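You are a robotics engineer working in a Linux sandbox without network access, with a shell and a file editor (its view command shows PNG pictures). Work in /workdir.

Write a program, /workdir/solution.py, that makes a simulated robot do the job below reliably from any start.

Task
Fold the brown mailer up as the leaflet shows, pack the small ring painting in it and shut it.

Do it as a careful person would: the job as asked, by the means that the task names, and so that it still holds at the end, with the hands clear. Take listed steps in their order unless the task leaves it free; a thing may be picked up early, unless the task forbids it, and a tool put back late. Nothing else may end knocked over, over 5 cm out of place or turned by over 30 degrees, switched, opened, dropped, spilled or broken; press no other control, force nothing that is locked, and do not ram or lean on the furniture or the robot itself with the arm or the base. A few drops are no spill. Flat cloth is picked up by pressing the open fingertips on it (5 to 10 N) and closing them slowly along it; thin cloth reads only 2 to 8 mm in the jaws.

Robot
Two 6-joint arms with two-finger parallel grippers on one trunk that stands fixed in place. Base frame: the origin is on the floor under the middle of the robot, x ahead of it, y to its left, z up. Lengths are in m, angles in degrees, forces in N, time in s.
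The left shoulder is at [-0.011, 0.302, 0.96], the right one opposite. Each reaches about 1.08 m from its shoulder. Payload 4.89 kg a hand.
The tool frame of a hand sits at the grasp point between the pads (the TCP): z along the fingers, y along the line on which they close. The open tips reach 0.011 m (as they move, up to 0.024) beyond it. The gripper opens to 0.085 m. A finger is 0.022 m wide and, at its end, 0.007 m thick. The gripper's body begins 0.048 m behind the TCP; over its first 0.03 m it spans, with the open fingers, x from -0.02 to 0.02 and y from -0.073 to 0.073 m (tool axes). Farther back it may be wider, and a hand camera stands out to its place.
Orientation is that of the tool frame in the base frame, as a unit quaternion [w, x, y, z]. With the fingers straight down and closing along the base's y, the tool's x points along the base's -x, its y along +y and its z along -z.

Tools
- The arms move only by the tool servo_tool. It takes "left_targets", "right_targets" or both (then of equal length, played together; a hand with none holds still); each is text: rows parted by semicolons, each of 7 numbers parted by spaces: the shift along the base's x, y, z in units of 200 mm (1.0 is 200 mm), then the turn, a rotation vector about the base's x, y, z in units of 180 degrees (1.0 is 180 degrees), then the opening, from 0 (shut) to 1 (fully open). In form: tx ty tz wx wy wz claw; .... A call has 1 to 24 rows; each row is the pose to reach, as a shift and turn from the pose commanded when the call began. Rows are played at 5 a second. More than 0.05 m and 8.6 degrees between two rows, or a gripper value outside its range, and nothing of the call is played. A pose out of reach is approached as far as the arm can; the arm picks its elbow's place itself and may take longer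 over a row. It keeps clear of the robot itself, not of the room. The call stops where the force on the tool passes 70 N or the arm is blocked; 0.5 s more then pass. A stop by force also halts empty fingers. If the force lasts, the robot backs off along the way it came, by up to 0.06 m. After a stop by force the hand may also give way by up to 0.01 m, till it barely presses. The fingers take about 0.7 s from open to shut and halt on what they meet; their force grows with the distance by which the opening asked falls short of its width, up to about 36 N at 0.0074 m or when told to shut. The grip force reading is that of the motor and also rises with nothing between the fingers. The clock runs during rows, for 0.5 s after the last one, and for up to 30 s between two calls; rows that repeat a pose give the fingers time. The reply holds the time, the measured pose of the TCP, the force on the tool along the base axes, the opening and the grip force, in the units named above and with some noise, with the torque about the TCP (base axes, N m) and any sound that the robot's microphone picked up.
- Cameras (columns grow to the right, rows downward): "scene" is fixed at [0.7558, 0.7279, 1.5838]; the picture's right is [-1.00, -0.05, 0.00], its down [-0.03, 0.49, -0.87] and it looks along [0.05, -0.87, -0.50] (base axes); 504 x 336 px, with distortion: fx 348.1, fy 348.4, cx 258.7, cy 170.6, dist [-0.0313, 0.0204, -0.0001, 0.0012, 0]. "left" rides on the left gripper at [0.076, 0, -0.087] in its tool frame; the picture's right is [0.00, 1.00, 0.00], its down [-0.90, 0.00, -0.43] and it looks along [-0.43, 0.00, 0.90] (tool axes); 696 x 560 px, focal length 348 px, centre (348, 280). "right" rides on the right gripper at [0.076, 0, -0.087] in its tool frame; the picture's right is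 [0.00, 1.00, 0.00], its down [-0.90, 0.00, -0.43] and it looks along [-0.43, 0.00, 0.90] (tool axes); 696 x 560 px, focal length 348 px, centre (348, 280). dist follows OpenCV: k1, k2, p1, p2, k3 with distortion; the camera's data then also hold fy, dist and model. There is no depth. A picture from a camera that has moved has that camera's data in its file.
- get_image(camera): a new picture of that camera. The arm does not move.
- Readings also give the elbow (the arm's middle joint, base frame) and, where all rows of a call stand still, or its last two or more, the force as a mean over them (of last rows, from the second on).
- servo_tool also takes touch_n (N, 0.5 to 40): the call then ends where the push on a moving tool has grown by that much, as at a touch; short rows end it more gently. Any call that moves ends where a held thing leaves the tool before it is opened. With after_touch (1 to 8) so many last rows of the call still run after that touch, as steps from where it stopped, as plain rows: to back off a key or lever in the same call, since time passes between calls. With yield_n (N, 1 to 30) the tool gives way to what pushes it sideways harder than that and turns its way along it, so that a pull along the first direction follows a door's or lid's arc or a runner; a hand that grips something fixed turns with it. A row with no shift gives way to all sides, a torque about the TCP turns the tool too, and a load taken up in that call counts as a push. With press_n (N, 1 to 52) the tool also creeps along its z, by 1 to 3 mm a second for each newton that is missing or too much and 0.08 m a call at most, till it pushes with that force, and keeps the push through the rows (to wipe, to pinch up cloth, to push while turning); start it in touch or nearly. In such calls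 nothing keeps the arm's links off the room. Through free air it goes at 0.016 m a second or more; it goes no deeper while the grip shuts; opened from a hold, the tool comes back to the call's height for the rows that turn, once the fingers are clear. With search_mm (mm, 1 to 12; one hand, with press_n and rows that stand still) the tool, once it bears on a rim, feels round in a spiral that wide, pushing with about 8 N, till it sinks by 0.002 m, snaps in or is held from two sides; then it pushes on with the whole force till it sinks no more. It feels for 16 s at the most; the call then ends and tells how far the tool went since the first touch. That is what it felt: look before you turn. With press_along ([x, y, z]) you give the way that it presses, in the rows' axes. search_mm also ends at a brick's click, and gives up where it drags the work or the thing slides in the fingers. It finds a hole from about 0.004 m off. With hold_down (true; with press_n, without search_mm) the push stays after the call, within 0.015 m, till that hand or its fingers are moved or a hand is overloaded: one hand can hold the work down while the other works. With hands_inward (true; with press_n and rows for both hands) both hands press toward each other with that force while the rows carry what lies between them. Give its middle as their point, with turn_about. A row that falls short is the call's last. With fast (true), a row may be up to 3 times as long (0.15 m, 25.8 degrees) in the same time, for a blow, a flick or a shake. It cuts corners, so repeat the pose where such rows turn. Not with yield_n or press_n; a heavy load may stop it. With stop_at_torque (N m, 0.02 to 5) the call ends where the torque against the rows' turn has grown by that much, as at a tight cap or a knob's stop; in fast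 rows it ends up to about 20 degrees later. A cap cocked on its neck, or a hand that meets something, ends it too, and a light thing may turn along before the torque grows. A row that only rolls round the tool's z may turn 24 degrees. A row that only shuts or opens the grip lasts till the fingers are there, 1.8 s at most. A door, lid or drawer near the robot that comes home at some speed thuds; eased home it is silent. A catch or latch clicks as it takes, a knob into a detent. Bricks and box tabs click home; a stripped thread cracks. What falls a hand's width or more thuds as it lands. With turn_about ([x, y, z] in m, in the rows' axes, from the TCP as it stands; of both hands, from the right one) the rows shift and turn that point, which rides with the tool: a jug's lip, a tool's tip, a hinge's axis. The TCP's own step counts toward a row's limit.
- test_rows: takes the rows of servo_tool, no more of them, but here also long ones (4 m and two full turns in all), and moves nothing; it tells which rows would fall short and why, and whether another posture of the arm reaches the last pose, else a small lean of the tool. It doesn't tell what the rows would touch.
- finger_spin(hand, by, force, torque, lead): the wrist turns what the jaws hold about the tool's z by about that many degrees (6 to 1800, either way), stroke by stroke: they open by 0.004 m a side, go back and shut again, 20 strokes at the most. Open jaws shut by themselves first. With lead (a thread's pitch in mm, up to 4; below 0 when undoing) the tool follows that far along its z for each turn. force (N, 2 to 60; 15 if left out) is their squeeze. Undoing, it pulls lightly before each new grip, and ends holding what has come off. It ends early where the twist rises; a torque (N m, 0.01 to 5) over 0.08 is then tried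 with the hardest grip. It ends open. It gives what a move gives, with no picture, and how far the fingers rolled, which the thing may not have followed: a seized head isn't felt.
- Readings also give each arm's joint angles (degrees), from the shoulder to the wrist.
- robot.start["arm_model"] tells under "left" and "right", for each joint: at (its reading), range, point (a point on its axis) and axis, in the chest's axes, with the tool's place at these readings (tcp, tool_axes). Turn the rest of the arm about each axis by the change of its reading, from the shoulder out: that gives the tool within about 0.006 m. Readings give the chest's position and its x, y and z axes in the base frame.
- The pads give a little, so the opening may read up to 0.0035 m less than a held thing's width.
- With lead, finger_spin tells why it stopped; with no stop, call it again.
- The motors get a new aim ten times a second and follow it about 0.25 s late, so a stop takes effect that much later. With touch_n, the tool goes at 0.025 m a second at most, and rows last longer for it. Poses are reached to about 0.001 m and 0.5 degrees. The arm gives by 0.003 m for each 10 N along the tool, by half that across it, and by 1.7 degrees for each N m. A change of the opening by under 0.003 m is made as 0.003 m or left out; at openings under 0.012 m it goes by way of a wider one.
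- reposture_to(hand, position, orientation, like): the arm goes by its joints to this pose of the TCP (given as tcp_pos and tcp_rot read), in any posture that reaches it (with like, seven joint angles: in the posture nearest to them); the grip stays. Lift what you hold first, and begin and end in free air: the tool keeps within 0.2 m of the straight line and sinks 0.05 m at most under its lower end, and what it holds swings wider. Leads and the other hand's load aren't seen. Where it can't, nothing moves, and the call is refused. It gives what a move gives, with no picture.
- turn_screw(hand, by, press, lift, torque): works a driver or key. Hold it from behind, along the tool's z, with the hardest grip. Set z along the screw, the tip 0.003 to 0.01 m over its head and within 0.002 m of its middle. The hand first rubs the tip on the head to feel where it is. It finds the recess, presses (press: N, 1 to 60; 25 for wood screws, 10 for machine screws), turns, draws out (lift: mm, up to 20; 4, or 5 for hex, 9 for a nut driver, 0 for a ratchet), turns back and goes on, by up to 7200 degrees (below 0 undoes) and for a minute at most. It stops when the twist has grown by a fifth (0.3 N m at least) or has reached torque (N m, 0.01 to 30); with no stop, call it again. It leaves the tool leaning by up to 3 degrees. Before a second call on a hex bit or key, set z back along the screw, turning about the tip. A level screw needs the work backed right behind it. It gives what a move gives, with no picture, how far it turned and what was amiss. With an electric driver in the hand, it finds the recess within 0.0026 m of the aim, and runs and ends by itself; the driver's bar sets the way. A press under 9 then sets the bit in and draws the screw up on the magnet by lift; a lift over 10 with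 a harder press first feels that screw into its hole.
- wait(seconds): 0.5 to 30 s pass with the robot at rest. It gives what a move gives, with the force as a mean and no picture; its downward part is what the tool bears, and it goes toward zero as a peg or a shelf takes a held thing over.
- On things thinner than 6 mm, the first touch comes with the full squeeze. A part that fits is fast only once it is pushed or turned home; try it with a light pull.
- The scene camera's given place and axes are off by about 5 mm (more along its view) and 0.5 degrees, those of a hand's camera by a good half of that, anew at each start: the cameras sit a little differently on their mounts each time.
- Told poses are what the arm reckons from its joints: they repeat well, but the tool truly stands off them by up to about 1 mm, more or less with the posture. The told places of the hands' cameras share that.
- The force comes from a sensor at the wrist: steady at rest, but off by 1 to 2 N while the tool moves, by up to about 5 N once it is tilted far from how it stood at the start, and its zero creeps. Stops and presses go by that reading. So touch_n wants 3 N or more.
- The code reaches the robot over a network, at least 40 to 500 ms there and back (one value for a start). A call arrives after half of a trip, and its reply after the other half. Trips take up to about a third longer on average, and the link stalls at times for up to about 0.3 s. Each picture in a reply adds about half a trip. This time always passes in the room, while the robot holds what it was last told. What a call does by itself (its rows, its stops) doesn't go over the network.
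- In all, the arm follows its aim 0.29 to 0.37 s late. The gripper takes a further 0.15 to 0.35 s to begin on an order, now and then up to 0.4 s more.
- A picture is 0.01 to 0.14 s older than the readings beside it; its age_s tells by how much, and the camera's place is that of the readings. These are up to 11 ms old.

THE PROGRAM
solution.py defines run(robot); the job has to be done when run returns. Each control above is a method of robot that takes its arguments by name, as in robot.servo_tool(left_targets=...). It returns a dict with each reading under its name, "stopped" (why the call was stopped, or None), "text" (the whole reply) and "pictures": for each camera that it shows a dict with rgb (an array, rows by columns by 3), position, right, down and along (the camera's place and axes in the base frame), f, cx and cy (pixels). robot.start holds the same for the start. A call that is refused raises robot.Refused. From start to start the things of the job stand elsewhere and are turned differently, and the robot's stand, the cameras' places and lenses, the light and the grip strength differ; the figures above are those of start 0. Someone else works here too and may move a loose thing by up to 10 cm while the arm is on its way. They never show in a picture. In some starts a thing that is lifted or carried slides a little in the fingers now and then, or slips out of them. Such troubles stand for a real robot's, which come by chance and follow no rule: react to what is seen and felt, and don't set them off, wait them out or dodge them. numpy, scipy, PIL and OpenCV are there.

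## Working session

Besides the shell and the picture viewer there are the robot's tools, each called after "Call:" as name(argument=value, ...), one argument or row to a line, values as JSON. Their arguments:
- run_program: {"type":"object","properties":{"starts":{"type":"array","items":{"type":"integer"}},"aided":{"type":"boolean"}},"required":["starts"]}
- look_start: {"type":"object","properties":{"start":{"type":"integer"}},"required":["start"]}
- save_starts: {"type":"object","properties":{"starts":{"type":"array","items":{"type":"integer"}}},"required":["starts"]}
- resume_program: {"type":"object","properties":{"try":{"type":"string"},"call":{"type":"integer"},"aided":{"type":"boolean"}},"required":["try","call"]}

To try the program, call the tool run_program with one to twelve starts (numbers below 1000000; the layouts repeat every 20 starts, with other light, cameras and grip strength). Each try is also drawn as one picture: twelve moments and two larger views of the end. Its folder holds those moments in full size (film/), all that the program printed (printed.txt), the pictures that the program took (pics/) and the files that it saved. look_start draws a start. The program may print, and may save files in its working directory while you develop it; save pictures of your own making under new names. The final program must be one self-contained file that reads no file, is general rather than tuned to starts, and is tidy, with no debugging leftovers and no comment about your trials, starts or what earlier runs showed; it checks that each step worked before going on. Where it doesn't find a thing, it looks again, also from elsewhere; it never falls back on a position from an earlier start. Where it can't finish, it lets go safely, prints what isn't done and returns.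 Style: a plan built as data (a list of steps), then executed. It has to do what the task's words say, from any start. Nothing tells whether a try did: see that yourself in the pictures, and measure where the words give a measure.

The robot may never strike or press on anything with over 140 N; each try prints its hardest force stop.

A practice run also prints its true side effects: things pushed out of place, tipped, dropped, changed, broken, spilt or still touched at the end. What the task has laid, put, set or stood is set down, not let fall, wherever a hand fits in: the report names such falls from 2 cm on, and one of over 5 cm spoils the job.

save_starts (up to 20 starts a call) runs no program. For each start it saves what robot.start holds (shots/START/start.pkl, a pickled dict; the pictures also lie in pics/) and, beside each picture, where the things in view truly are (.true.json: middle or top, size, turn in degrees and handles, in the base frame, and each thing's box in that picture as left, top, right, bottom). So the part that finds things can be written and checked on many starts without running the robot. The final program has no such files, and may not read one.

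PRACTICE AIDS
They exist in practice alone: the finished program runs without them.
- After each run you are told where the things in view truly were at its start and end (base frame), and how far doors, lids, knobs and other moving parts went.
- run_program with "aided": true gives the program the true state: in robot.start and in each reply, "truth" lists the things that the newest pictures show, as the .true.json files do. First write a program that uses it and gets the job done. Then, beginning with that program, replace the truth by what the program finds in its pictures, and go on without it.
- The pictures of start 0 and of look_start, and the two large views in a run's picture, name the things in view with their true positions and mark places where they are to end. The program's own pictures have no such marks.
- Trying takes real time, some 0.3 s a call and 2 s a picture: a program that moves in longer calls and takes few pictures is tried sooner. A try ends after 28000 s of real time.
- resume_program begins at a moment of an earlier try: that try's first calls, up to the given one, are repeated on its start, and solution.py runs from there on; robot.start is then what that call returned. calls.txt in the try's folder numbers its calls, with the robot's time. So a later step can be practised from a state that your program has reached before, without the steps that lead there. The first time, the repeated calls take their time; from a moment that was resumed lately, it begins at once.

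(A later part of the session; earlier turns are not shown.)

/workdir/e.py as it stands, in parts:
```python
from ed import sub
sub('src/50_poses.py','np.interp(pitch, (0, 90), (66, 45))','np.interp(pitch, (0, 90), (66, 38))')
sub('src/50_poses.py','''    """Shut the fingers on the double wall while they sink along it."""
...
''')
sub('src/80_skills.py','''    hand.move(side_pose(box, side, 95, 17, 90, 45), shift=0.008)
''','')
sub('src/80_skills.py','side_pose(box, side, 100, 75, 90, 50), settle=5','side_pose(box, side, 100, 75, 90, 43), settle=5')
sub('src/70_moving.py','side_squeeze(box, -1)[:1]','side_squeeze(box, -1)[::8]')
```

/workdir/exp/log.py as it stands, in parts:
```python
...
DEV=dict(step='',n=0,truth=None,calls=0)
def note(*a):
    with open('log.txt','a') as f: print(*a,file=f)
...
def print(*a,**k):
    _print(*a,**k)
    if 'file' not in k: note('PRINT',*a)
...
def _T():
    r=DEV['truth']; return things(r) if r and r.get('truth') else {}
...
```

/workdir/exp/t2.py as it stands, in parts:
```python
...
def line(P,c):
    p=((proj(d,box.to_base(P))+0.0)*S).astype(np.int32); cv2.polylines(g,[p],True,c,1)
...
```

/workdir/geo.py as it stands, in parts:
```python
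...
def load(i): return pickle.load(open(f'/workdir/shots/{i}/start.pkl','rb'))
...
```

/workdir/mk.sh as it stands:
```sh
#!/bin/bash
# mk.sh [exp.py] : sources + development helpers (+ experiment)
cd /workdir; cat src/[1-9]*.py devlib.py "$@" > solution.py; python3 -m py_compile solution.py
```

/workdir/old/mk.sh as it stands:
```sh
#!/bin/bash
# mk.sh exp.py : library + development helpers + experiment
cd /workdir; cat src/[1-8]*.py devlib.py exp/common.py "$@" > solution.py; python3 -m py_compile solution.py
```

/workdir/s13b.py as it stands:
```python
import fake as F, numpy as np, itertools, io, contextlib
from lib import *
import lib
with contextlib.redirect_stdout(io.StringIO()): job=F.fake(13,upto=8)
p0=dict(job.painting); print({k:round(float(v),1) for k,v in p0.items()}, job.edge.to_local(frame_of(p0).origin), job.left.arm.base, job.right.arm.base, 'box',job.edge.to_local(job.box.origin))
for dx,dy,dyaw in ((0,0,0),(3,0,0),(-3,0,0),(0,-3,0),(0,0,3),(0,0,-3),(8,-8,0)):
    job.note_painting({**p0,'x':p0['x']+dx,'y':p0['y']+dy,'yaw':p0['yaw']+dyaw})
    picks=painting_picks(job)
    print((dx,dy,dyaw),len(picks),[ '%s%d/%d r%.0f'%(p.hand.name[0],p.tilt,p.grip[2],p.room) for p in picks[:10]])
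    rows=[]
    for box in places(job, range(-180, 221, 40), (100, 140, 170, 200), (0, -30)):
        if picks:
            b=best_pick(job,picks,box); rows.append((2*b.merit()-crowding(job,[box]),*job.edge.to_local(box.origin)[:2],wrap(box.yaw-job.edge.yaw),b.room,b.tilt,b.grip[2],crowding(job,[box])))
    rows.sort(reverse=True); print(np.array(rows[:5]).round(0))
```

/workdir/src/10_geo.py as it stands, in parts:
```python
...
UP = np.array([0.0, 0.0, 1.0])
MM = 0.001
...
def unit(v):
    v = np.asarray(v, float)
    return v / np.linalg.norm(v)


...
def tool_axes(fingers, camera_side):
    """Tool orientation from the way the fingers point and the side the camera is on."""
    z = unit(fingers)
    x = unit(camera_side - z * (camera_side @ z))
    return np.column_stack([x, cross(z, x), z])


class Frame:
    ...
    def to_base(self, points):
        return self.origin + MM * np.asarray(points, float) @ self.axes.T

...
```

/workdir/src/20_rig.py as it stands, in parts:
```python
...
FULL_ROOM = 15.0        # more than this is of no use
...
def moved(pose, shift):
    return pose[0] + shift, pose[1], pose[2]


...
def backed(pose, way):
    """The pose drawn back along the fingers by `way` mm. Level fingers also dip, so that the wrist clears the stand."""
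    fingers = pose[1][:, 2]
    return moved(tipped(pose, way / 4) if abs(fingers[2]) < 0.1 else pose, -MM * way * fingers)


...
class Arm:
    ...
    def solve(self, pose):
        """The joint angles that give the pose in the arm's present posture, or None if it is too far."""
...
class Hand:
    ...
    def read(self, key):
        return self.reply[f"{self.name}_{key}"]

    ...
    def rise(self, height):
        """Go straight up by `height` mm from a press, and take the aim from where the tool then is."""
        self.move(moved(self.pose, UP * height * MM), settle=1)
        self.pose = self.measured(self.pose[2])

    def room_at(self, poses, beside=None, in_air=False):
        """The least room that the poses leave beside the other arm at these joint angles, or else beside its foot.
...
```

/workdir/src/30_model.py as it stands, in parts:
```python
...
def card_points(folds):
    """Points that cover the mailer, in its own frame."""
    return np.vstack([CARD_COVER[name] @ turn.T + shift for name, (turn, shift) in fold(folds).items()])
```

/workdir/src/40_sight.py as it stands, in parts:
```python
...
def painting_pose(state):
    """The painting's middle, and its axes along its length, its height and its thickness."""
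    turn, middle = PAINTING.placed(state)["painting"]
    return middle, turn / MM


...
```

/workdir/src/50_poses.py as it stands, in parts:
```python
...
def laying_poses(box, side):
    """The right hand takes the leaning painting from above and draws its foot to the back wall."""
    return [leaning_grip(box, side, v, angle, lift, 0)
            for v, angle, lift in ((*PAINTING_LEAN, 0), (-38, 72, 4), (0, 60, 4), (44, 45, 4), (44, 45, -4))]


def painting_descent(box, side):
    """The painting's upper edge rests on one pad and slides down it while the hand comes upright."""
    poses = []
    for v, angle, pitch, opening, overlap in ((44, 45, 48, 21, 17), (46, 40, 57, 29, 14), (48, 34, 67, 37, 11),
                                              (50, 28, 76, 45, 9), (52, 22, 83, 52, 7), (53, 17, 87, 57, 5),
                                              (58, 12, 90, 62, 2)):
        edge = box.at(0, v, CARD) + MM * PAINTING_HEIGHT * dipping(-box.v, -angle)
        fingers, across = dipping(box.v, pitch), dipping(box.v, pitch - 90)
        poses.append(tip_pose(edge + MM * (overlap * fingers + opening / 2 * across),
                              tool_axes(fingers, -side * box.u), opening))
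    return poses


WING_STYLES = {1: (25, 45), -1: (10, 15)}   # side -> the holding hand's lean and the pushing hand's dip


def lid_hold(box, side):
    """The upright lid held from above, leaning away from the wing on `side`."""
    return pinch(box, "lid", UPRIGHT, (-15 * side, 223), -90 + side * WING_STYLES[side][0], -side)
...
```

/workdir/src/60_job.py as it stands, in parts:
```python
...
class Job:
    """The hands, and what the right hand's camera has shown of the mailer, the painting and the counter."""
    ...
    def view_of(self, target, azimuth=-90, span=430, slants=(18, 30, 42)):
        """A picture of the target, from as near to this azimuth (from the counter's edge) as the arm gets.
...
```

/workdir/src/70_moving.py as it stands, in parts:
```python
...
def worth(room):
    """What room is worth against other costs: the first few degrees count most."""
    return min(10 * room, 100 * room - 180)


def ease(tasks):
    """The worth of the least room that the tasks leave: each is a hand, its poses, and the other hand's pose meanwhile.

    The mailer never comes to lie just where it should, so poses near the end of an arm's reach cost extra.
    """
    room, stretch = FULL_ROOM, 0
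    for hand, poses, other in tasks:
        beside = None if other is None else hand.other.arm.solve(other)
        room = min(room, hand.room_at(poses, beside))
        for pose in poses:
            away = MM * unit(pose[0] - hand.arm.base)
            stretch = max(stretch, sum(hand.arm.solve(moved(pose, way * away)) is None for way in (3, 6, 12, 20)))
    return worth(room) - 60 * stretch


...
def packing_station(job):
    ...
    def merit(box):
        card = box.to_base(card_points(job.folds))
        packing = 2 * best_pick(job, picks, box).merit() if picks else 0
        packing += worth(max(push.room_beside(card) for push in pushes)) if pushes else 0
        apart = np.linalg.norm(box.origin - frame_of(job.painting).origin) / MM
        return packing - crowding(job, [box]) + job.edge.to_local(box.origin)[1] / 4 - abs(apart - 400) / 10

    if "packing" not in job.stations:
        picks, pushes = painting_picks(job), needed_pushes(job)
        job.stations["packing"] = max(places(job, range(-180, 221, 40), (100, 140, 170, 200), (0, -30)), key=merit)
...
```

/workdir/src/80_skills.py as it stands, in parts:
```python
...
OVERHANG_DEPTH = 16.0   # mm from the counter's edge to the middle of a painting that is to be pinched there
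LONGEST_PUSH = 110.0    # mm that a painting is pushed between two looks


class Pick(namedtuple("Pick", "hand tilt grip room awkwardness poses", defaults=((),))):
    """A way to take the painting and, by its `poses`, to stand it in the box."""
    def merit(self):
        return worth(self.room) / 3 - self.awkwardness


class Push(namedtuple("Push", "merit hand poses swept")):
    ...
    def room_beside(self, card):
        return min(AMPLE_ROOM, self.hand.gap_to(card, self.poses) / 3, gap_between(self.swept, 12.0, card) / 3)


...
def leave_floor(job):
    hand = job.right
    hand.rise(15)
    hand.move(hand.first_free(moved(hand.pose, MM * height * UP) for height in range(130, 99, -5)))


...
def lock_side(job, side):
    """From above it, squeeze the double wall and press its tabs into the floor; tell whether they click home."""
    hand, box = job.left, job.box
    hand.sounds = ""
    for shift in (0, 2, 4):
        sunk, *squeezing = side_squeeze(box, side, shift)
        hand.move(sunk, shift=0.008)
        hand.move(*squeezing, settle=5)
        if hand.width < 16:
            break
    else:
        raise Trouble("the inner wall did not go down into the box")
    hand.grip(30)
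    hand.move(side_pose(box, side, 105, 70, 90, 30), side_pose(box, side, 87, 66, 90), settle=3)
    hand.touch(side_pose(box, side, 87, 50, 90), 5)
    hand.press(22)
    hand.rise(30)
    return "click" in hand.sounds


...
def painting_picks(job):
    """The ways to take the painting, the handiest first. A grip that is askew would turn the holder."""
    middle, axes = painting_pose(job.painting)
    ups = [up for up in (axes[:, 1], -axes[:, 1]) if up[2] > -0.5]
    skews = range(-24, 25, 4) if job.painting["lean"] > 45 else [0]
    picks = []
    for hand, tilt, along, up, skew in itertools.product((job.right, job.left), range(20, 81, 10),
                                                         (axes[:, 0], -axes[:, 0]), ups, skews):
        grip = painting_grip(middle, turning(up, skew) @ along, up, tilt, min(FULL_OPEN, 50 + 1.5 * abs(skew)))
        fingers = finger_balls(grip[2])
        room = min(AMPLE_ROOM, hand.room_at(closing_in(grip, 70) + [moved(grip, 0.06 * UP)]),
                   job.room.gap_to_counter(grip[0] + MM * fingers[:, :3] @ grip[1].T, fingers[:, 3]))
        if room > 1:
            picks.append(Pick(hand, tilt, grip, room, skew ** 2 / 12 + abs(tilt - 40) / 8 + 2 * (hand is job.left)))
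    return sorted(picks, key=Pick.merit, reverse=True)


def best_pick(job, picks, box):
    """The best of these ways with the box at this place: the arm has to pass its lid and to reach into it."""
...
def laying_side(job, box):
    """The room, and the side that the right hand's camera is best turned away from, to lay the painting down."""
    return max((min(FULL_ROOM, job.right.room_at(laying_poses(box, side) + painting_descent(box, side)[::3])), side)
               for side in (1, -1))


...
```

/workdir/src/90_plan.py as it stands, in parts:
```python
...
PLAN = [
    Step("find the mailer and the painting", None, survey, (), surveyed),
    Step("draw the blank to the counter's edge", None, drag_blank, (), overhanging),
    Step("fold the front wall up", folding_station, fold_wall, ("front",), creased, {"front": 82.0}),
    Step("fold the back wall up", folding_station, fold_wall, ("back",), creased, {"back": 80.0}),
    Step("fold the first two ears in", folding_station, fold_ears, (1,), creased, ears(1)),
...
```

```bash
cd /workdir && cat ed.py && python3 - <<'E'
def sub(f,a,b):
    s=open(f).read(); assert s.count(a)==1,(f,a,s.count(a)); open(f,'w').write(s.replace(a,b))
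sub('src/50_poses.py','''                              tool_axes(fingers, -side * box.u), opening))
    return poses
''','''                              tool_axes(fingers, -side * box.u), opening))
    return poses


def laying_outline(box, side):
    """A few poses that stand for all of the laying down, from the hand's coming to its leaving."""
    poses = laying_poses(box, side) + painting_descent(box, side)[::3]
    return [backed(poses[0], 70), *poses, moved(poses[-1], 0.12 * UP)]
''')
sub('src/80_skills.py','''    return max((min(FULL_ROOM, job.right.room_at(laying_poses(box, side) + painting_descent(box, side)[::3])), side)
               for side in (1, -1))
''','''    return max((min(FULL_ROOM, job.right.room_at(laying_outline(box, side))), side) for side in (1, -1))
''')
sub('src/80_skills.py','range(-24, 25, 4)','range(-28, 29, 2)')
sub('src/80_skills.py','''    hand.rise(30)
    return "click"''','''    hand.rise(15)
    return "click"''')
sub('src/70_moving.py','''def ease(tasks):
    """The worth of the least room that the tasks leave: each is a hand, its poses, and the other hand's pose meanwhile.

    The mailer never comes to lie just where it should, so poses near the end of an arm's reach cost extra.
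    """
    room, stretch = FULL_ROOM, 0
    for hand, poses, other in tasks:
        beside = None if other is None else hand.other.arm.solve(other)
        room = min(room, hand.room_at(poses, beside))
        for pose in poses:
            away = MM * unit(pose[0] - hand.arm.base)
            stretch = max(stretch, sum(hand.arm.solve(moved(pose, way * away)) is None for way in (3, 6, 12, 20)))
    return worth(room) - 60 * stretch
''','''def stretch(hand, poses):
    """A cost for poses near the end of the arm's reach: the mailer never comes to lie just where it should."""
    return 60 * max(sum(hand.arm.solve(moved(pose, MM * way * unit(pose[0] - hand.arm.base))) is None
                        for way in (3, 6, 12, 20)) for pose in poses)


def ease(tasks):
    """The worth of the room that the tasks leave: each is a hand, its poses, and the other hand's pose meanwhile."""
    rooms = [hand.room_at(poses, other and hand.other.arm.solve(other)) for hand, poses, other in tasks]
    return worth(min(FULL_ROOM, *rooms)) - max(stretch(hand, poses) for hand, poses, _ in tasks)
''')
sub('src/70_moving.py','''        card = box.to_base(card_points(job.folds))
        packing = 2 * best_pick(job, picks, box).merit() if picks else 0
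        packing += worth(max(push.room_beside(card) for push in pushes)) if pushes else 0
''','''        card = box.to_base(card_points(job.folds))
        packing = -stretch(job.right, laying_outline(box, laying_side(job, box)[1]))
        if picks:
            pick = best_pick(job, picks, box)
            packing += 2 * pick.merit() - stretch(pick.hand, pick.poses)
        if pushes:
            packing += worth(max(push.room_beside(card) for push in pushes))
''')
E
export OMP_NUM_THREADS=1 OPENBLAS_NUM_THREADS=1; (timeout 560 ./py mc.py "range(0,8)" "[13]" > /tmp/m1.txt 2>&1 & timeout 560 ./py mc.py "range(0,7)" "[10]" > /tmp/m2.txt 2>&1; wait); cat /tmp/m1.txt /tmp/m2.txt
```

```text
def sub(f,a,b,n=1):
    f='/workdir/src/'+f if '/' not in f else f
    s=open(f).read(); assert s.count(a)>=1,(f,a); open(f,'w').write(s.replace(a,b) if n==0 else s.replace(a,b,n))
13 0 t=612 cpu 15 Pl70/85 room 9 @(-80,173,-28)
13 1 t=606 cpu 16 Pr70/85 room 7 @(-6,98,1)
13 2 t=589 cpu 15 Pr70/85 room 8 @(-45,92,-1)
13 3 t=611 cpu 16 Pl70/85 room 9 @(-79,164,-29)
13 4 t=587 cpu 15 Pr70/85 room 9 @(-11,98,0)
13 5 t=465 cpu 17 retry 8: the painting cannot be brought to the box wh; FAIL 8
13 6 t=585 cpu 14 Pr70/85 room 8 @(-16,104,0)
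13 7 t=584 cpu 17 Pr70/85 room 9 @(-14,94,1)
10 0 t=591 cpu 35 Pr40/50 room 9 @(73,199,-29)
10 1 t=591 cpu 31 Pr40/50 room 9 @(75,197,-29)
10 2 t=603 cpu 31 Pr40/53 room 9 @(51,196,-29)
10 3 t=590 cpu 32 Pr40/53 room 9 @(27,201,0)
10 4 t=591 cpu 38 Pr40/50 room 9 @(74,201,-27)
10 5 t=589 cpu 38 Pr40/50 room 9 @(65,200,-30)
10 6 t=591 cpu 37 Pr40/53 room 9 @(30,202,-31)
```

```bash
cd /workdir && python3 - <<'E'
import numpy as np
for s in range(8):
    rng=np.random.default_rng([13,s]); print(s,np.round([rng.normal(0,3),rng.normal(0,3),rng.normal(0,2.5)],1))
E
sed -i 's/for dx,dy,dyaw in .*/for dx,dy,dyaw in ((0,0,1.2),(0,0,0),(3,0,0),(0,0,-3),(6,0,0),(0,0,-5),(0,0,5),(10,0,0)):/; s/picks\[:10\]/picks[:8]/; s/p.hand.name\[0\],p.tilt,p.grip\[2\],p.room/p.hand.name[0],p.tilt,round(np.sqrt(12*(p.awkwardness-abs(p.tilt-40)\/8-2*(p.hand is job.left)))),p.room/; s/rows\[:5\]/rows[:2]/' s13b.py; ./py s13b.py; grep -h "PAINT" runs/1[23]*/log.txt 2>/dev/null | grep err | tail -n 30
```

```text
0 [ 5.5 -9.2  2.4]
1 [ 1.3 -0.5 -4.1]
2 [ 6.1  0.3 -2.5]
3 [-3.1 -2.3  0.7]
4 [-2.2  0.9 -3.8]
5 [ 8.2 -0.5 -1.6]
6 [ 3.9 -0.9 -3.8]
7 [-5.4 -2.1 -2.1]
{'z': 922.5, 'lean': 90.0, 'yaw': 96.8, 'x': 1049.8, 'y': -51.1, 'heel': 0.0} [-366.7483  202.9755   11.5   ] [0.0601 0.42   0.9602] [ 0.0601 -0.42    0.9602] box [-67.4992  70.       0.    ]
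(0, 0, 1.2) 7 ['l70/24 r9', 'l70/26 r9', 'l60/26 r8', 'l60/28 r9', 'l70/28 r9', 'l80/26 r5', 'l80/28 r6']
[[-88. -87. 100. -30.   9.  70.  85.   0.]
 [-88. -87. 140. -30.   9.  70.  85.   0.]]
(0, 0, 0) 7 ['l70/26 r9', 'l70/24 r6', 'l60/28 r9', 'l70/28 r9', 'r70/28 r6', 'l80/28 r6', 'l60/26 r2']
[[-105.  -87.  100.  -30.    9.   70.   85.    0.]
 [-105.  -87.  140.  -30.    9.   70.   85.    0.]]
(3, 0, 0) 4 ['l70/26 r9', 'l70/28 r9', 'l60/28 r6', 'l80/28 r3']
[[-105.  -87.  100.  -30.    9.   70.   85.    0.]
 [-105.  -87.  140.  -30.    9.   70.   85.    0.]]
(0, 0, -3) 4 ['r70/26 r9', 'r70/28 r9', 'r60/28 r8', 'l70/28 r9']
[[-77. -47. 100.   0.   9.  70.  85.   0.]
 [-77.  -7. 100.   0.   9.  70.  85.   0.]]
(6, 0, 0) 2 ['l70/28 r9', 'l70/26 r4']
[[-123.  -87.  100.  -30.    9.   70.   85.    0.]
 [-123.  -87.  140.  -30.    9.   70.   85.    0.]]
(0, 0, -5) 5 ['r70/24 r9', 'r70/26 r9', 'r60/26 r8', 'r60/28 r9', 'r70/28 r9']
[[-60. -47. 100.   0.   9.  70.  85.   0.]
 [-60.  -7. 100.   0.   9.  70.  85.   0.]]
(0, 0, 5) 13 ['l70/20 r9', 'l70/22 r9', 'l60/22 r7', 'l60/24 r9', 'l70/24 r9', 'l60/26 r9', 'l70/26 r9', 'l80/22 r4']
[[-59. -87. 100. -30.   9.  70.  80.   0.]
 [-59. -87. 140. -30.   9.  70.  80.   0.]]
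(10, 0, 0) 1 ['l70/28 r6']
[[-140.  -47.  100.  -30.    6.   70.   85.    0.]
 [-140.  -47.  140.  -30.    6.   70.   85.    0.]]
  PAINT 46% lean 0 heel 0 err [ 2.   1.  -5.9] y-0.4 tilt 9
  PAINT 45% lean 0 heel 0 err [ 2.   1.2 -5.9] y-0.4 tilt 9
  PAINT 46% lean 0 heel 0 err [ 2.3  0.7 -5.9] y0.6 tilt 9
  PAINT 46% lean 0 heel 0 err [ 2.1  1.2 -5.9] y0.6 tilt 9
  PAINT 46% lean 0 heel 0 err [ 2.   0.8 -5.9] y0.5 tilt 9
  PAINT 47% lean 0 heel 0 err [ 2.   1.4 -5.9] y0.5 tilt 9
  PAINT 66% lean -9 heel 0 err [-0.1  0.5  0.9] y0.0 tilt 9
  PAINT 46% lean 0 heel 0 err [ 1.8  1.3 -5.9] y0.2 tilt 9
  PAINT 67% lean 0 heel 0 err [0.2 0.5 1.1] y0.2 tilt 0
  PAINT 80% lean 0 heel 0 err [0.5 0.6 1.1] y0.2 tilt 0
  PAINT 40% lean 0 heel 0 err [0.3 0.7 1.1] y-0.5 tilt 0
  PAINT 40% lean 0 heel 0 err [0.7 0.5 1.1] y-0.5 tilt 0
  PAINT 45% lean 0 heel 0 err [ 0.9 -0.4  1.1] y0.1 tilt 0
  PAINT 40% lean 14 heel 0 err [ 14.7   8.9 -21.7] y9.1 tilt 148
  PAINT 42% lean 13 heel 0 err [-10.3  18.5 -22.4] y-90.0 tilt 148
  PAINT 76% lean 0 heel 0 err [ 0.6 -0.4  0.7] y0.5 tilt 180
  PAINT 40% lean 14 heel 0 err [ 14.7   8.9 -21.7] y9.1 tilt 148
  PAINT 42% lean 13 heel 0 err [-10.4  18.5 -22.4] y-90.0 tilt 148
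  PAINT 64% lean 0 heel 0 err [ 0.6 -0.3  0.7] y-0.3 tilt 180
  PAINT 42% lean 0 heel 0 err [0.4 6.  0.7] y0.3 tilt 180
  PAINT 56% lean 0 heel 0 err [ 0.2 -0.5  0.7] y0.5 tilt 180
  PAINT 66% lean 0 heel 0 err [ 1.3 -0.4  0.7] y-0.4 tilt 180
  PAINT 57% lean 0 heel 0 err [ 1.7 -0.3  0.7] y-0.2 tilt 180
  PAINT 62% lean 0 heel 0 err [1.3 0.4 0.7] y-0.5 tilt 180
  PAINT 40% lean 90 heel 0 err [ 0.1  0.3 -5.5] y0.1 tilt 90
  PAINT 46% lean 90 heel 0 err [ 0.2 -1.7 -5.5] y-1.2 tilt 90
  PAINT 43% lean 90 heel 0 err [ 0.7 -1.1 -0.1] y0.0 tilt 90
  PAINT 57% lean 90 heel 0 err [ 0.9 -0.9 -0.1] y0.2 tilt 90
  PAINT 49% lean 90 heel 0 err [-1.5 -2.6  4.9] y0.6 tilt 90
  PAINT 50% lean 90 heel 0 err [-2.3 -2.1  4.9] y0.6 tilt 90
```

```bash
cd /workdir && cat > exp/holder.py <<'E'

_pic2=Job.picture
def _picture2(job):
    v=_pic2(job); h=_T().get('picture holder')
    if h and DEV['step'][0] in (0,8,9): note('  HOLDER',np.round(h['centre'],4),h['yaw'])
    return v
Job.picture=_picture2
_picks=painting_picks
def skew_of(job,p): return round(np.sqrt(max(0,12*(p.awkwardness-abs(p.tilt-40)/8-2*(p.hand is job.left)))))
def painting_picks(job):
    picks=_picks(job); note('  PICKS',['%s%d/%d r%.0f'%(p.hand.name[0],p.tilt,skew_of(job,p),p.room) for p in picks[:10]])
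    if 'force' in DEV: picks=[p for p in picks if (p.hand.name,skew_of(job,p))==DEV['force']]
    return picks
E
echo "DEV.update(stop=10);TRIES=2" > exp/x.py; ./mk.sh exp/log.py exp/holder.py exp/x.py; export OMP_NUM_THREADS=1 OPENBLAS_NUM_THREADS=1; nohup nice ./py mc.py "range(0,4)" "range(0,20)" > /tmp/m3.txt 2>&1 &
echo started
```

```text
started
```

Call:
run_program(
  starts=[713],
  aided=true,
)

```text
start 713: the program ran to its end; ended at 574 s after 236 calls; force stops 0; side effects: none; picture: runs/144_start713/film.png
truly, at the start (base frame, m): brown mailer middle [0.849, -0.273, 0.913], turned 97.0 degrees; small ring painting middle [1.049, -0.051, 0.967], turned 98.0 degrees; brown mailer inside top [0.845, -0.273, 0.914], turned 97.0 degrees; brown mailer tuck flap middle [0.594, -0.306, 0.912], turned to 0.0 degrees (shut 90.0, open 0.0); brown mailer lid middle [0.676, -0.296, 0.913], turned to 0.0 degrees (shut 90.0, open 0.0); brown mailer left lid wing middle [0.687, -0.396, 0.913], turned to 0.0 degrees (shut 90.0, open 0.0); brown mailer right lid wing middle [0.661, -0.195, 0.913], turned to 0.0 degrees (shut 90.0, open 0.0); brown mailer back wall middle [0.761, -0.284, 0.913], turned to -0.1 degrees (shut 90.0, open 0.0); brown mailer left back ear middle [0.778, -0.4, 0.913], turned to -0.0 degrees (shut 90.0, open 0.0); grey wiping cloth middle [0.518, -0.657, 0.912], its own corners [[0.312, -0.673, 0.912], [0.526, -0.857, 0.912], [0.714, -0.644, 0.912], [0.5, -0.461, 0.912]], 100% lying open; brown mailer right back ear middle [0.748, -0.168, 0.913], turned to -0.0 degrees (shut 90.0, open 0.0); brown mailer left outer wall middle [0.864, -0.392, 0.913], turned to -0.0 degrees (shut 90.0, open 0.0); brown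 mailer left wall top middle [0.868, -0.421, 0.913], turned to -0.0 degrees (shut 90.0, open 0.0)
truly, at the end (base frame, m): brown mailer middle [0.788, -0.17, 0.912], turned -165.0 degrees; small ring painting middle [0.793, -0.18, 0.922], turned -164.0 degrees; brown mailer inside top [0.789, -0.174, 0.914], turned -165.0 degrees; brown mailer tuck flap middle [0.806, -0.235, 1.108], turned to 0.0 degrees (shut 90.0, open 0.0); brown mailer right lid wing middle [0.707, -0.259, 1.027], turned to 0.0 degrees (shut 90.0, open 0.0); brown mailer lid middle [0.805, -0.232, 1.025], turned to -1.4 degrees (shut 90.0, open 0.0); brown mailer right wall top middle [0.701, -0.194, 0.965], turned to 92.4 degrees (shut 90.0, open 0.0); brown mailer left lid wing middle [0.903, -0.205, 1.027], turned to 0.2 degrees (shut 90.0, open 0.0); brown mailer front wall middle [0.772, -0.111, 0.939], turned to 90.0 degrees (shut 90.0, open 0.0); brown mailer right front ear middle [0.692, -0.161, 0.938], turned to 89.5 degrees (shut 90.0, open 0.0); brown mailer right inner wall middle [0.705, -0.193, 0.939], turned to 86.9 degrees (shut 90.0, open 0.0); brown mailer right outer wall middle [0.698, -0.195, 0.939], turned to 89.5 degrees (shut 90.0, open 0.0); brown mailer left wall top middle [0.875, -0.146, 0.965], turned to 92.5 degrees (shut 90.0, open 0.0); brown mailer right back ear middle [0.71, -0.227, 0.938], turned to 89.5 degrees (shut 90.0, open 0.0); brown mailer back wall middle [0.805, -0.229, 0.939], turned to 89.3 degrees (shut 90.0, open 0.0); brown mailer left inner wall middle [0.871, -0.147, 0.939], turned to 86.7 degrees (shut 90.0, open 0.0)
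truly, parts that move: brown mailer tuck flap turns from 90 (shut) to 0 (open) degrees: 0 at the start, 0 to 0 on the way, 0 at the end; brown mailer lid turns from 90 (shut) to 0 (open) degrees: 0 at the start, -2 to 0.2 on the way, -1.4 at the end; brown mailer left lid wing turns from 90 (shut) to 0 (open) degrees: 0 at the start, 0 to 0.6 on the way, 0.2 at the end; brown mailer right lid wing turns from 90 (shut) to 0 (open) degrees: 0 at the start, 0 to 0 on the way, 0 at the end; brown mailer back wall turns from 90 (shut) to 0 (open) degrees: -0.1 at the start, -0.1 to 141 on the way, 89.3 at the end; brown mailer left back ear turns from 90 (shut) to 0 (open) degrees: -0 at the start, -10.5 to 139.8 on the way, 89.5 at the end; brown mailer right back ear turns from 90 (shut) to 0 (open) degrees: -0 at the start, -6.9 to 141.3 on the way, 89.5 at the end; brown mailer left outer wall turns from 90 (shut) to 0 (open) degrees: -0 at the start, -2.2 to 90.5 on the way, 89.5 at the end
The mailer is folded, packed and shut.
```

```bash
cd /workdir && grep -E "STEP|HOLDER|PICKS|PAINT|PACKED|PRINT" runs/144_start713/log.txt | cut -c1-200; sed -n '/PICKS/,/STEP 9/p' runs/144_start713/log.txt | tail -n 24 | cut -c1-170
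```

```text
STEP 0 find the mailer and the painting calls 0
  HOLDER [ 1.049 -0.051  0.928] 98.0
  PAINT 42% lean 90 heel 0 err [ 0.2 -1.1 -1. ] y-1.0 tilt 90
  HOLDER [ 1.049 -0.051  0.928] 98.0
  HOLDER [ 1.049 -0.051  0.928] 98.0
  PAINT 57% lean 90 heel 0 err [ 0.1 -1.1 -1. ] y-0.7 tilt 90
STEP 1 draw the blank to the counter's edge calls 12
STEP 2 fold the front wall up calls 23
STEP 3 fold the back wall up calls 46
STEP 4 fold the first two ears in calls 58
STEP 5 fold the other two ears in calls 90
STEP 6 roll the first side wall over and lock it calls 123
STEP 7 roll the other side wall over and lock it calls 152
STEP 8 stand the painting in the box calls 189
  PICKS ['l70/24 r8', 'l70/26 r9', 'l60/28 r9', 'l70/28 r9', 'l60/26 r5', 'l80/28 r6']
  PAINT 57% lean 90 heel 0 err [ 0.1 -0.6  0.3] y-0.7 tilt 90
  PICKS ['l70/24 r8', 'l70/26 r9', 'l60/28 r9', 'l70/28 r9', 'l60/26 r5', 'l80/28 r6', 'r70/28 r2']
  HOLDER [ 1.049 -0.051  0.928] 98.0
  PACKED lean 108 heel 0 err [ 0.9 -1.1  0.2] y-0.3 tilt 110
STEP 9 lay the painting flat calls 220
  PACKED lean 0 heel 0 err [-0.  -1.9  0.8] y-0.7 tilt 180
STEP 10 fold one wing of the lid in calls 236
STEP 11 fold the other wing in calls 236
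STEP 12 fold the flap calls 236
STEP 13 shut the lid calls 236
PRINT The mailer is folded, packed and shut.
  PICKS ['l70/24 r8', 'l70/26 r9', 'l60/28 r9', 'l70/28 r9', 'l60/26 r5', 'l80/28 r6', 'r70/28 r2']
  203 t501 l close_in/travel/send [ -96.2 -180.2  111.3] w84.8 [-1.2 -1.8  3. ]  
  204 t504 l close_in/travel/send [-248.4 -156.2  111.7] w84.8 [-2.5 -2.5  3.5]  
 pic 32 _picture2 
  HOLDER [ 1.049 -0.051  0.928] 98.0
  AGREE 98%
  206 t510 l approach/touch/send [-267.   -94.    87.3] w84.8 [-2.7 -2.9  3.7]  
  207 t512 l shut_on/grip/send [-270.5  -82.    83.4] w16.8 [-2.5 -2.4  4.1]  
  208 t515 r stand_painting/go_home/send [328.6 107.  232.6] w85.2 [-0.1 -0.9  0.7]  
  209 t517 l stand_painting/move/send [-270.8  -82.1  113.6] w16.8 [-2.5 -2.8  2.3]  
  210 t518 l stand_painting/move/send [-270.9  -82.1  142.3] w16.8 [-2.2 -2.4  2. ]  
  211 t523 l stand_painting/travel/send [-117.8  -57.6  139.9] w16.8 [-2.  -3.1  1.9]  
  212 t528 l stand_painting/travel/send [ 38.2 -35.7 147.4] w16.8 [-1.7 -3.6  0.8]  
  213 t530 l stand_painting/move/send [ 37.8 -55.6  98.8] w16.8 [-2.1 -3.2  1.4]  
  214 t532 l stand_painting/touch/send [ 37.5 -55.7  73.6] w16.8 [-2.  -3.2  2.7] stopped in row 1 (left hand): 
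  215 t534 l let_go/grip/send [ 38.5 -55.8  74. ] w34.0 [-1.4 -3.4  2.5]  
  216 t535 l let_go/move/send [123.3 -65.3 102.9] w34.0 [-2.1 -3.2  1.5]  
  217 t541 l stand_painting/go_home/send [ 312.  -306.4  267.5] w34.0 [-0.2 -0.4  0. ]  
  218 t542 l stand_painting/go_home/send [ 334.1 -332.9  287.3] w34.0 [-0.1 -0.2 -0.3]  
  219 t545 r view_of/travel/send [ 60.  -87.3 346.5] w85.2 [ 1.3 -0.   0. ]  
 pic 33 _picture2 
  SEE 87% err [-0.2  0.3  0.3] y-0.3 moved [ 0. -0.] y0 
  PACKED lean 108 heel 0 err [ 0.9 -1.1  0.2] y-0.3 tilt 110
STEP 9 lay the painting flat calls 220
```

```bash
cd /workdir && cat >> exp/holder.py <<'E'
_co3=carry_out
def carry_out(job,step):
    i=PLAN.index(step)
    if i==8: DEV['spot']=painting_pose(job.painting)[0]
    ok=_co3(job,step)
    if i==8:
        job.view_of(DEV['spot'],-90,380); job.view_of(DEV['spot'],0,380)
    return ok
E
echo "DEV.update(stop=9,resume=('144_start713',8),force=('left',28));TRIES=2" > exp/x.py; ./mk.sh exp/log.py exp/holder.py exp/x.py
```

```text
(no output)
```

Call:
resume_program(
  try="144_start713",
  call=189,
  aided=true,
)

```text
start 713: the program ran to its end; ended at 548 s after 37 calls; force stops 0; side effects: none; picture: runs/145_start713/film.png
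truly, at the start (base frame, m): brown mailer middle [0.849, -0.273, 0.913], turned 97.0 degrees; small ring painting middle [1.049, -0.051, 0.967], turned 98.0 degrees; brown mailer inside top [0.845, -0.273, 0.914], turned 97.0 degrees; brown mailer tuck flap middle [0.594, -0.306, 0.912], turned to 0.0 degrees (shut 90.0, open 0.0); brown mailer lid middle [0.676, -0.296, 0.913], turned to 0.0 degrees (shut 90.0, open 0.0); brown mailer left lid wing middle [0.687, -0.396, 0.913], turned to 0.0 degrees (shut 90.0, open 0.0); brown mailer right lid wing middle [0.661, -0.195, 0.913], turned to 0.0 degrees (shut 90.0, open 0.0); brown mailer back wall middle [0.761, -0.284, 0.913], turned to -0.1 degrees (shut 90.0, open 0.0); brown mailer left back ear middle [0.778, -0.4, 0.913], turned to -0.0 degrees (shut 90.0, open 0.0); grey wiping cloth middle [0.518, -0.657, 0.912], its own corners [[0.312, -0.673, 0.912], [0.526, -0.857, 0.912], [0.714, -0.644, 0.912], [0.5, -0.461, 0.912]], 100% lying open; brown mailer right back ear middle [0.748, -0.168, 0.913], turned to -0.0 degrees (shut 90.0, open 0.0); brown mailer left outer wall middle [0.864, -0.392, 0.913], turned to -0.0 degrees (shut 90.0, open 0.0); brown mailer left wall top middle [0.868, -0.421, 0.913], turned to -0.0 degrees (shut 90.0, open 0.0)
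truly, at the end (base frame, m): brown mailer middle [0.837, -0.215, 0.912], turned -165.0 degrees; small ring painting middle [0.832, -0.166, 0.959], turned -165.0 degrees; brown mailer inside top [0.838, -0.219, 0.914], turned -165.0 degrees; brown mailer tuck flap middle [0.854, -0.279, 1.108], turned to 0.0 degrees (shut 90.0, open 0.0); brown mailer lid middle [0.854, -0.277, 1.025], turned to -0.8 degrees (shut 90.0, open 0.0); brown mailer left lid wing middle [0.952, -0.251, 1.027], turned to 0.2 degrees (shut 90.0, open 0.0); brown mailer right lid wing middle [0.756, -0.303, 1.027], turned to 0.0 degrees (shut 90.0, open 0.0); brown mailer left wall top middle [0.924, -0.192, 0.965], turned to 92.5 degrees (shut 90.0, open 0.0); brown mailer front wall middle [0.821, -0.156, 0.939], turned to 90.0 degrees (shut 90.0, open 0.0); brown mailer right wall top middle [0.75, -0.238, 0.965], turned to 92.4 degrees (shut 90.0, open 0.0); brown mailer left inner wall middle [0.921, -0.193, 0.939], turned to 86.7 degrees (shut 90.0, open 0.0); brown mailer left outer wall middle [0.928, -0.191, 0.939], turned to 89.5 degrees (shut 90.0, open 0.0); brown mailer left back ear middle [0.933, -0.225, 0.938], turned to 89.5 degrees (shut 90.0, open 0.0); brown mailer back wall middle [0.853, -0.275, 0.939], turned to 89.3 degrees (shut 90.0, open 0.0); brown mailer right front ear middle [0.741, -0.205, 0.938], turned to 89.5 degrees (shut 90.0, open 0.0); brown mailer right inner wall middle [0.754, -0.237, 0.939], turned to 86.9 degrees (shut 90.0, open 0.0)
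truly, parts that move: brown mailer tuck flap turns from 90 (shut) to 0 (open) degrees: 0 at the start, 0 to 0 on the way, 0 at the end; brown mailer lid turns from 90 (shut) to 0 (open) degrees: 0 at the start, -1.5 to 0.2 on the way, -0.8 at the end; brown mailer left lid wing turns from 90 (shut) to 0 (open) degrees: 0 at the start, 0 to 0.6 on the way, 0.2 at the end; brown mailer right lid wing turns from 90 (shut) to 0 (open) degrees: 0 at the start, 0 to 0 on the way, 0 at the end; brown mailer back wall turns from 90 (shut) to 0 (open) degrees: -0.1 at the start, -0.1 to 141 on the way, 89.3 at the end; brown mailer left back ear turns from 90 (shut) to 0 (open) degrees: -0 at the start, -10.5 to 139.8 on the way, 89.5 at the end; brown mailer right back ear turns from 90 (shut) to 0 (open) degrees: -0 at the start, -6.9 to 141.3 on the way, 89.5 at the end; brown mailer left outer wall turns from 90 (shut) to 0 (open) degrees: -0 at the start, -2.2 to 90.5 on the way, 89.5 at the end
The mailer is folded, packed and shut.
```

```bash
cd /workdir && grep -E "STEP|HOLDER|PICKS|PAINT|PACKED|PRINT" runs/145_start713/log.txt | cut -c1-200; sed -n '/PAINT/,/STEP 9/p' runs/145_start713/log.txt | grep -E "approach|shut_on|stand_painting/move" | cut -c1-170; cat /tmp/m3.txt
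```

```text
STEP 8 stand the painting in the box calls 190
  PICKS ['l70/24 r8', 'l70/26 r9', 'l60/28 r9', 'l70/28 r9', 'l60/26 r5', 'l80/28 r6']
  PAINT 59% lean 90 heel 0 err [ 0.  -0.4  0.3] y-0.8 tilt 90
  PICKS ['l70/24 r8', 'l70/26 r9', 'l60/28 r9', 'l70/28 r9', 'l60/26 r5', 'l80/28 r6', 'r70/28 r3']
  HOLDER [ 1.049 -0.051  0.928] 98.0
  PACKED lean 108 heel 0 err [ 2.9 -0.6  0.2] y-0.2 tilt 110
STEP 9 lay the painting flat calls 226
STEP 10 fold one wing of the lid in calls 226
STEP 11 fold the other wing in calls 226
STEP 12 fold the flap calls 226
STEP 13 shut the lid calls 226
PRINT The mailer is folded, packed and shut.
  207 t506 l approach/touch/send [-229.1 -152.8   85.3] w84.8 [-2.7 -3.7  4. ]  
  208 t508 l shut_on/grip/send [-234.  -140.3   83. ] w16.8 [-3.  -3.4  3.9]  
  210 t513 l stand_painting/move/send [-233.9 -140.3  113. ] w16.8 [-3.2 -2.8  2.1]  
  211 t514 l stand_painting/move/send [-233.1 -140.   142.8] w16.8 [-3.  -2.7  2.3]  
  215 t528 l stand_painting/move/send [ 37.2 -55.   98.4] w16.8 [-2.2 -3.6  1.4]  
0 0 t=586 cpu 28 Pr70/59 room 9 @(-20,141,0)
1 0 t=600 cpu 40 Pr30/50 room 9 @(141,195,0)
2 0 t=594 cpu 39 Pr30/50 room 9 @(75,200,0)
3 0 t=594 cpu 39 Pr40/53 room 9 @(99,203,1)
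4 0 t=616 cpu 43 Pr40/50 room 9 @(101,196,-30)
5 0 t=610 cpu 49 Pr40/50 room 9 @(152,198,-31)
6 0 t=603 cpu 42 Pr40/50 room 9 @(44,196,0)
7 0 t=595 cpu 48 Pr40/50 room 9 @(106,196,0)
8 0 t=583 cpu 35 Pl60/50 room 9 @(33,140,-30)
9 0 t=642 cpu 35 Pl40/62 room 9 @(461,200,0)
10 0 t=591 cpu 37 Pr40/50 room 9 @(73,199,-29)
11 0 t=598 cpu 41 Pl50/50 room 9 @(-76,164,-31)
12 0 t=611 cpu 47 Pr40/53 room 9 @(194,199,0)
13 0 t=612 cpu 20 Pl70/85 room 9 @(-80,173,-28)
14 0 t=593 cpu 63 Pr40/50 room 9 @(152,200,-1)
15 0 t=588 cpu 28 Pr40/56 room 9 @(154,203,-29)
16 0 t=614 cpu 37 Pl50/50 room 9 @(-54,172,-30)
17 0 t=603 cpu 30 Pr40/50 room 9 @(9,205,-2)
18 0 t=584 cpu 32 Pr40/50 room 9 @(157,200,-30)
19 0 t=608 cpu 44 Pr40/50 room 9 @(150,202,-3)
0 1 t=587 cpu 27 Pr70/56 room 8 @(-13,144,0)
1 1 t=601 cpu 37 Pr30/50 room 9 @(150,206,0)
2 1 t=596 cpu 34 Pr30/50 room 9 @(77,204,-1)
3 1 t=594 cpu 37 Pr40/50 room 9 @(124,198,-2)
4 1 t=614 cpu 39 Pr40/50 room 9 @(67,205,-30)
5 1 t=596 cpu 37 Pr30/50 room 9 @(122,194,0)
6 1 t=601 cpu 35 Pr40/50 room 9 @(61,204,-28)
7 1 t=608 cpu 49 Pr40/50 room 9 @(108,200,-1)
8 1 t=592 cpu 31 Pr40/62 room 9 @(29,198,-1)
9 1 t=614 cpu 43 Pr60/56 room 9 @(499,203,-1)
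10 1 t=591 cpu 33 Pr40/50 room 9 @(75,197,-29)
11 1 t=609 cpu 39 Pl50/50 room 9 @(-93,168,-27)
12 1 t=596 cpu 40 Pr40/56 room 9 @(195,204,0)
13 1 t=606 cpu 16 Pr70/85 room 7 @(-6,98,1)
14 1 t=592 cpu 53 Pr40/50 room 9 @(148,195,-1)
15 1 t=582 cpu 29 Pr40/53 room 9 @(128,195,-28)
16 1 t=617 cpu 37 Pl50/50 room 9 @(-53,174,-31)
17 1 t=583 cpu 36 Pr40/50 room 9 @(6,199,1)
18 1 t=584 cpu 36 Pr40/50 room 9 @(166,206,-30)
19 1 t=595 cpu 53 Pr40/50 room 9 @(158,196,2)
0 2 t=584 cpu 33 Pr70/53 room 9 @(-2,141,-2)
1 2 t=593 cpu 39 Pr30/50 room 9 @(152,198,-2)
2 2 t=597 cpu 33 Pr40/50 room 9 @(127,200,-2)
3 2 t=601 cpu 35 Pr40/50 room 9 @(114,199,0)
4 2 t=614 cpu 34 Pr40/50 room 9 @(72,200,-32)
5 2 t=602 cpu 34 Pr40/50 room 9 @(150,195,-28)
6 2 t=621 cpu 34 Pr40/50 room 9 @(48,201,-27)
7 2 t=615 cpu 41 Pr40/50 room 9 @(127,195,0)
8 2 t=604 cpu 33 Pl60/50 room 9 @(39,136,-30)
9 2 t=601 cpu 37 Pl40/68 room 9 @(487,197,2)
10 2 t=603 cpu 34 Pr40/53 room 9 @(51,196,-29)
11 2 t=598 cpu 34 Pl50/50 room 9 @(-91,168,-29)
12 2 t=597 cpu 38 Pr40/53 room 9 @(188,201,-1)
13 2 t=589 cpu 15 Pr70/85 room 8 @(-45,92,-1)
14 2 t=593 cpu 43 Pr40/50 room 9 @(148,193,1)
15 2 t=596 cpu 31 Pr40/56 room 9 @(149,194,-30)
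16 2 t=615 cpu 40 Pl60/50 room 9 @(-37,169,-30)
17 2 t=592 cpu 38 Pr40/50 room 9 @(20,199,1)
18 2 t=606 cpu 37 Pr40/50 room 9 @(156,198,-30)
19 2 t=619 cpu 46 Pr40/50 room 9 @(122,206,2)
0 3 t=584 cpu 27 Pr70/59 room 8 @(-6,143,-2)
1 3 t=580 cpu 36 Pr40/50 room 9 @(188,203,-31)
2 3 t=595 cpu 33 Pr30/50 room 9 @(75,196,-2)
3 3 t=597 cpu 34 Pr40/50 room 9 @(124,200,0)
4 3 t=612 cpu 32 Pr40/50 room 9 @(87,201,-32)
5 3 t=611 cpu 33 Pr40/50 room 9 @(155,206,-30)
6 3 t=602 cpu 33 Pr40/53 room 9 @(38,196,-29)
7 3 t=595 cpu 41 Pr40/50 room 9 @(104,190,1)
8 3 t=581 cpu 29 Pl60/50 room 9 @(45,134,-29)
9 3 t=644 cpu 39 Pr70/56 room 9 @(490,203,0)
10 3 t=590 cpu 30 Pr40/53 room 9 @(27,201,0)
11 3 t=596 cpu 30 Pl50/50 room 9 @(-85,171,-27)
12 3 t=601 cpu 33 Pr50/56 room 9 @(163,201,0)
13 3 t=611 cpu 15 Pl70/85 room 9 @(-79,164,-29)
14 3 t=593 cpu 36 Pr40/50 room 9 @(155,203,0)
15 3 t=597 cpu 23 Pr30/56 room 9 @(162,199,0)
16 3 t=611 cpu 33 Pl50/50 room 9 @(-49,167,-30)
17 3 t=598 cpu 38 Pr40/50 room 9 @(7,205,-2)
18 3 t=581 cpu 29 Pr40/50 room 9 @(160,195,-28)
19 3 t=607 cpu 41 Pr40/50 room 9 @(154,203,1)
```

```bash
cd /workdir && cat > hold.py <<'E'
import sys,pickle,glob,cv2,numpy as np
run=sys.argv[1]; c=np.array(eval(sys.argv[2])); yaw0=float(sys.argv[3]); ims=[]
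for f in sorted(glob.glob(f'runs/{run}/p0*.pkl'))[-3:]:
    p=pickle.load(open(f,'rb'))['pic']
    g=np.stack(np.meshgrid(np.arange(-200,200),np.arange(-200,200)),-1)*0.0005
    P=np.dstack([c[0]+g[...,0],c[1]-g[...,1],np.full((400,400),0.935)])-np.array(p['position'])
    z=P@np.array(p['along']); u=p['cx']+p['f']*(P@np.array(p['right']))/z; v=p['cy']+p['f']*(P@np.array(p['down']))/z
    im=cv2.remap(np.ascontiguousarray(p['rgb'][...,::-1]),u.astype('f'),v.astype('f'),cv2.INTER_CUBIC); im=np.clip(im*1.5,0,255).astype('u1')
    for a,col in ((0,(255,0,0)),(20,(0,255,0)),(30,(0,0,255))):
        d=np.array([np.cos(np.radians(yaw0+a)),-np.sin(np.radians(yaw0+a))]); cv2.line(im,tuple((200-190*d).astype(int)),tuple((200+190*d).astype(int)),col,1,cv2.LINE_AA)
    ims.append(im)
cv2.imwrite('v/hold.png',np.hstack(ims))
E
python3 hold.py 145_start713 "(1.049,-0.051)" 98
```

```text
(no output)
```

View /workdir/v/hold.png

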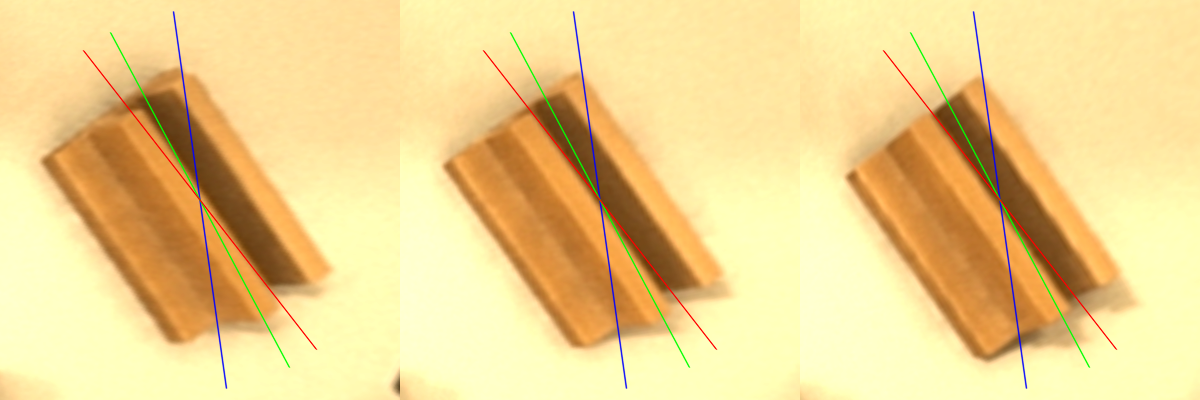

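```bash
cd /workdir && python3 - <<'E'
def sub(f,a,b):
    s=open(f).read(); assert s.count(a)==1,(f,a,s.count(a)); open(f,'w').write(s.replace(a,b))
sub('src/80_skills.py','''LONGEST_PUSH = 110.0    # mm that a painting is pushed between two looks
''','''LONGEST_PUSH = 110.0    # mm that a painting is pushed between two looks
HOLDER_TURN = 30.0      # degrees that the painting's holder may be turned at most
''')
sub('src/80_skills.py','''        if room > 1:
            picks.append(Pick(hand, tilt, grip, room, skew ** 2 / 12 + abs(tilt - 40) / 8 + 2 * (hand is job.left)))
''','''        if room > 1:
            askew = skew ** 2 / 12 + 100 / (HOLDER_TURN - abs(skew))
            picks.append(Pick(hand, tilt, grip, room, askew + abs(tilt - 40) / 8 + 2 * (hand is job.left)))
''')
E
cat exp/roll.py | head -30; echo "DEV.update(stop=7,peek=('roll_side','hold_walls','lock_side'),cams=('left',));TRIES=2" > exp/x.py; ./mk.sh exp/log.py exp/x.py
```

```text
# from the moment at which the left hand is under the side panel; X: du (box seems farther out), dz
def run(robot):
    S=pickle.load(open('/workdir/runs/127_start520/step06.pkl','rb'))
    class R_: pass
    T={}
    for c in ('scene','left'): T.update(things(robot.get_image(camera=c)))
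    q={'truth':list(T.values())}; tb=truebox(q); side=X.get('side',-1); n='left' if side<0 else 'right'
    w=R_(); w.start={**robot.wait(seconds=0.5),**pickle.load(open('/workdir/runs/%s/step00.pkl'%X.get('model','127_start520'),'rb'))['model']}; w.Refused=robot.Refused
    out=[]
    def servo(**kw):
        r=robot.servo_tool(**kw); h=job.left; h.reply=r; g=robot.get_image(camera='left'); T=things(g); r['heard']=(r.get('heard') or '')+(g.get('heard') or '')
        out.append('%s w%.0f F%s %s%s%s'%(tb.to_local(h.tip)[::2].round(0),h.width,(h.force@tb.axes)[::2].round(0),'/'.join('%.0f'%T.get('brown mailer %s %s'%(n,k),{'now':-1})['now'] for k in('outer wall','wall top','inner wall')),' CLICK'*r.get('heard','').count('click'),' stop'*bool(r['stopped'])))
        return r
    w.servo_tool=servo; job=Job(w); job.left.busy=job.right.busy=True; job.left.pose=opened(job.left.pose,0.0)
    box=job.box=Frame(tb.at(side*X['du'],0,X['dz']),tb.yaw); hand=job.left
    try:
        ready,*raising=side_raise(box,side,X.get('lever',100)); hand.move(ready,*raising)
        hand.move(*side_roll(box, side, range(0, 61, 6))); hand.move(*side_roll(box, side, range(66, 91, 6)))
        print('locked',lock_side(job,side))
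    except Trouble as e: print(e)
    print('\n'.join(out[2:]))
    hand.grip(60); hand.move(moved(hand.pose,0.06*UP)); job.right.grip(30)
```

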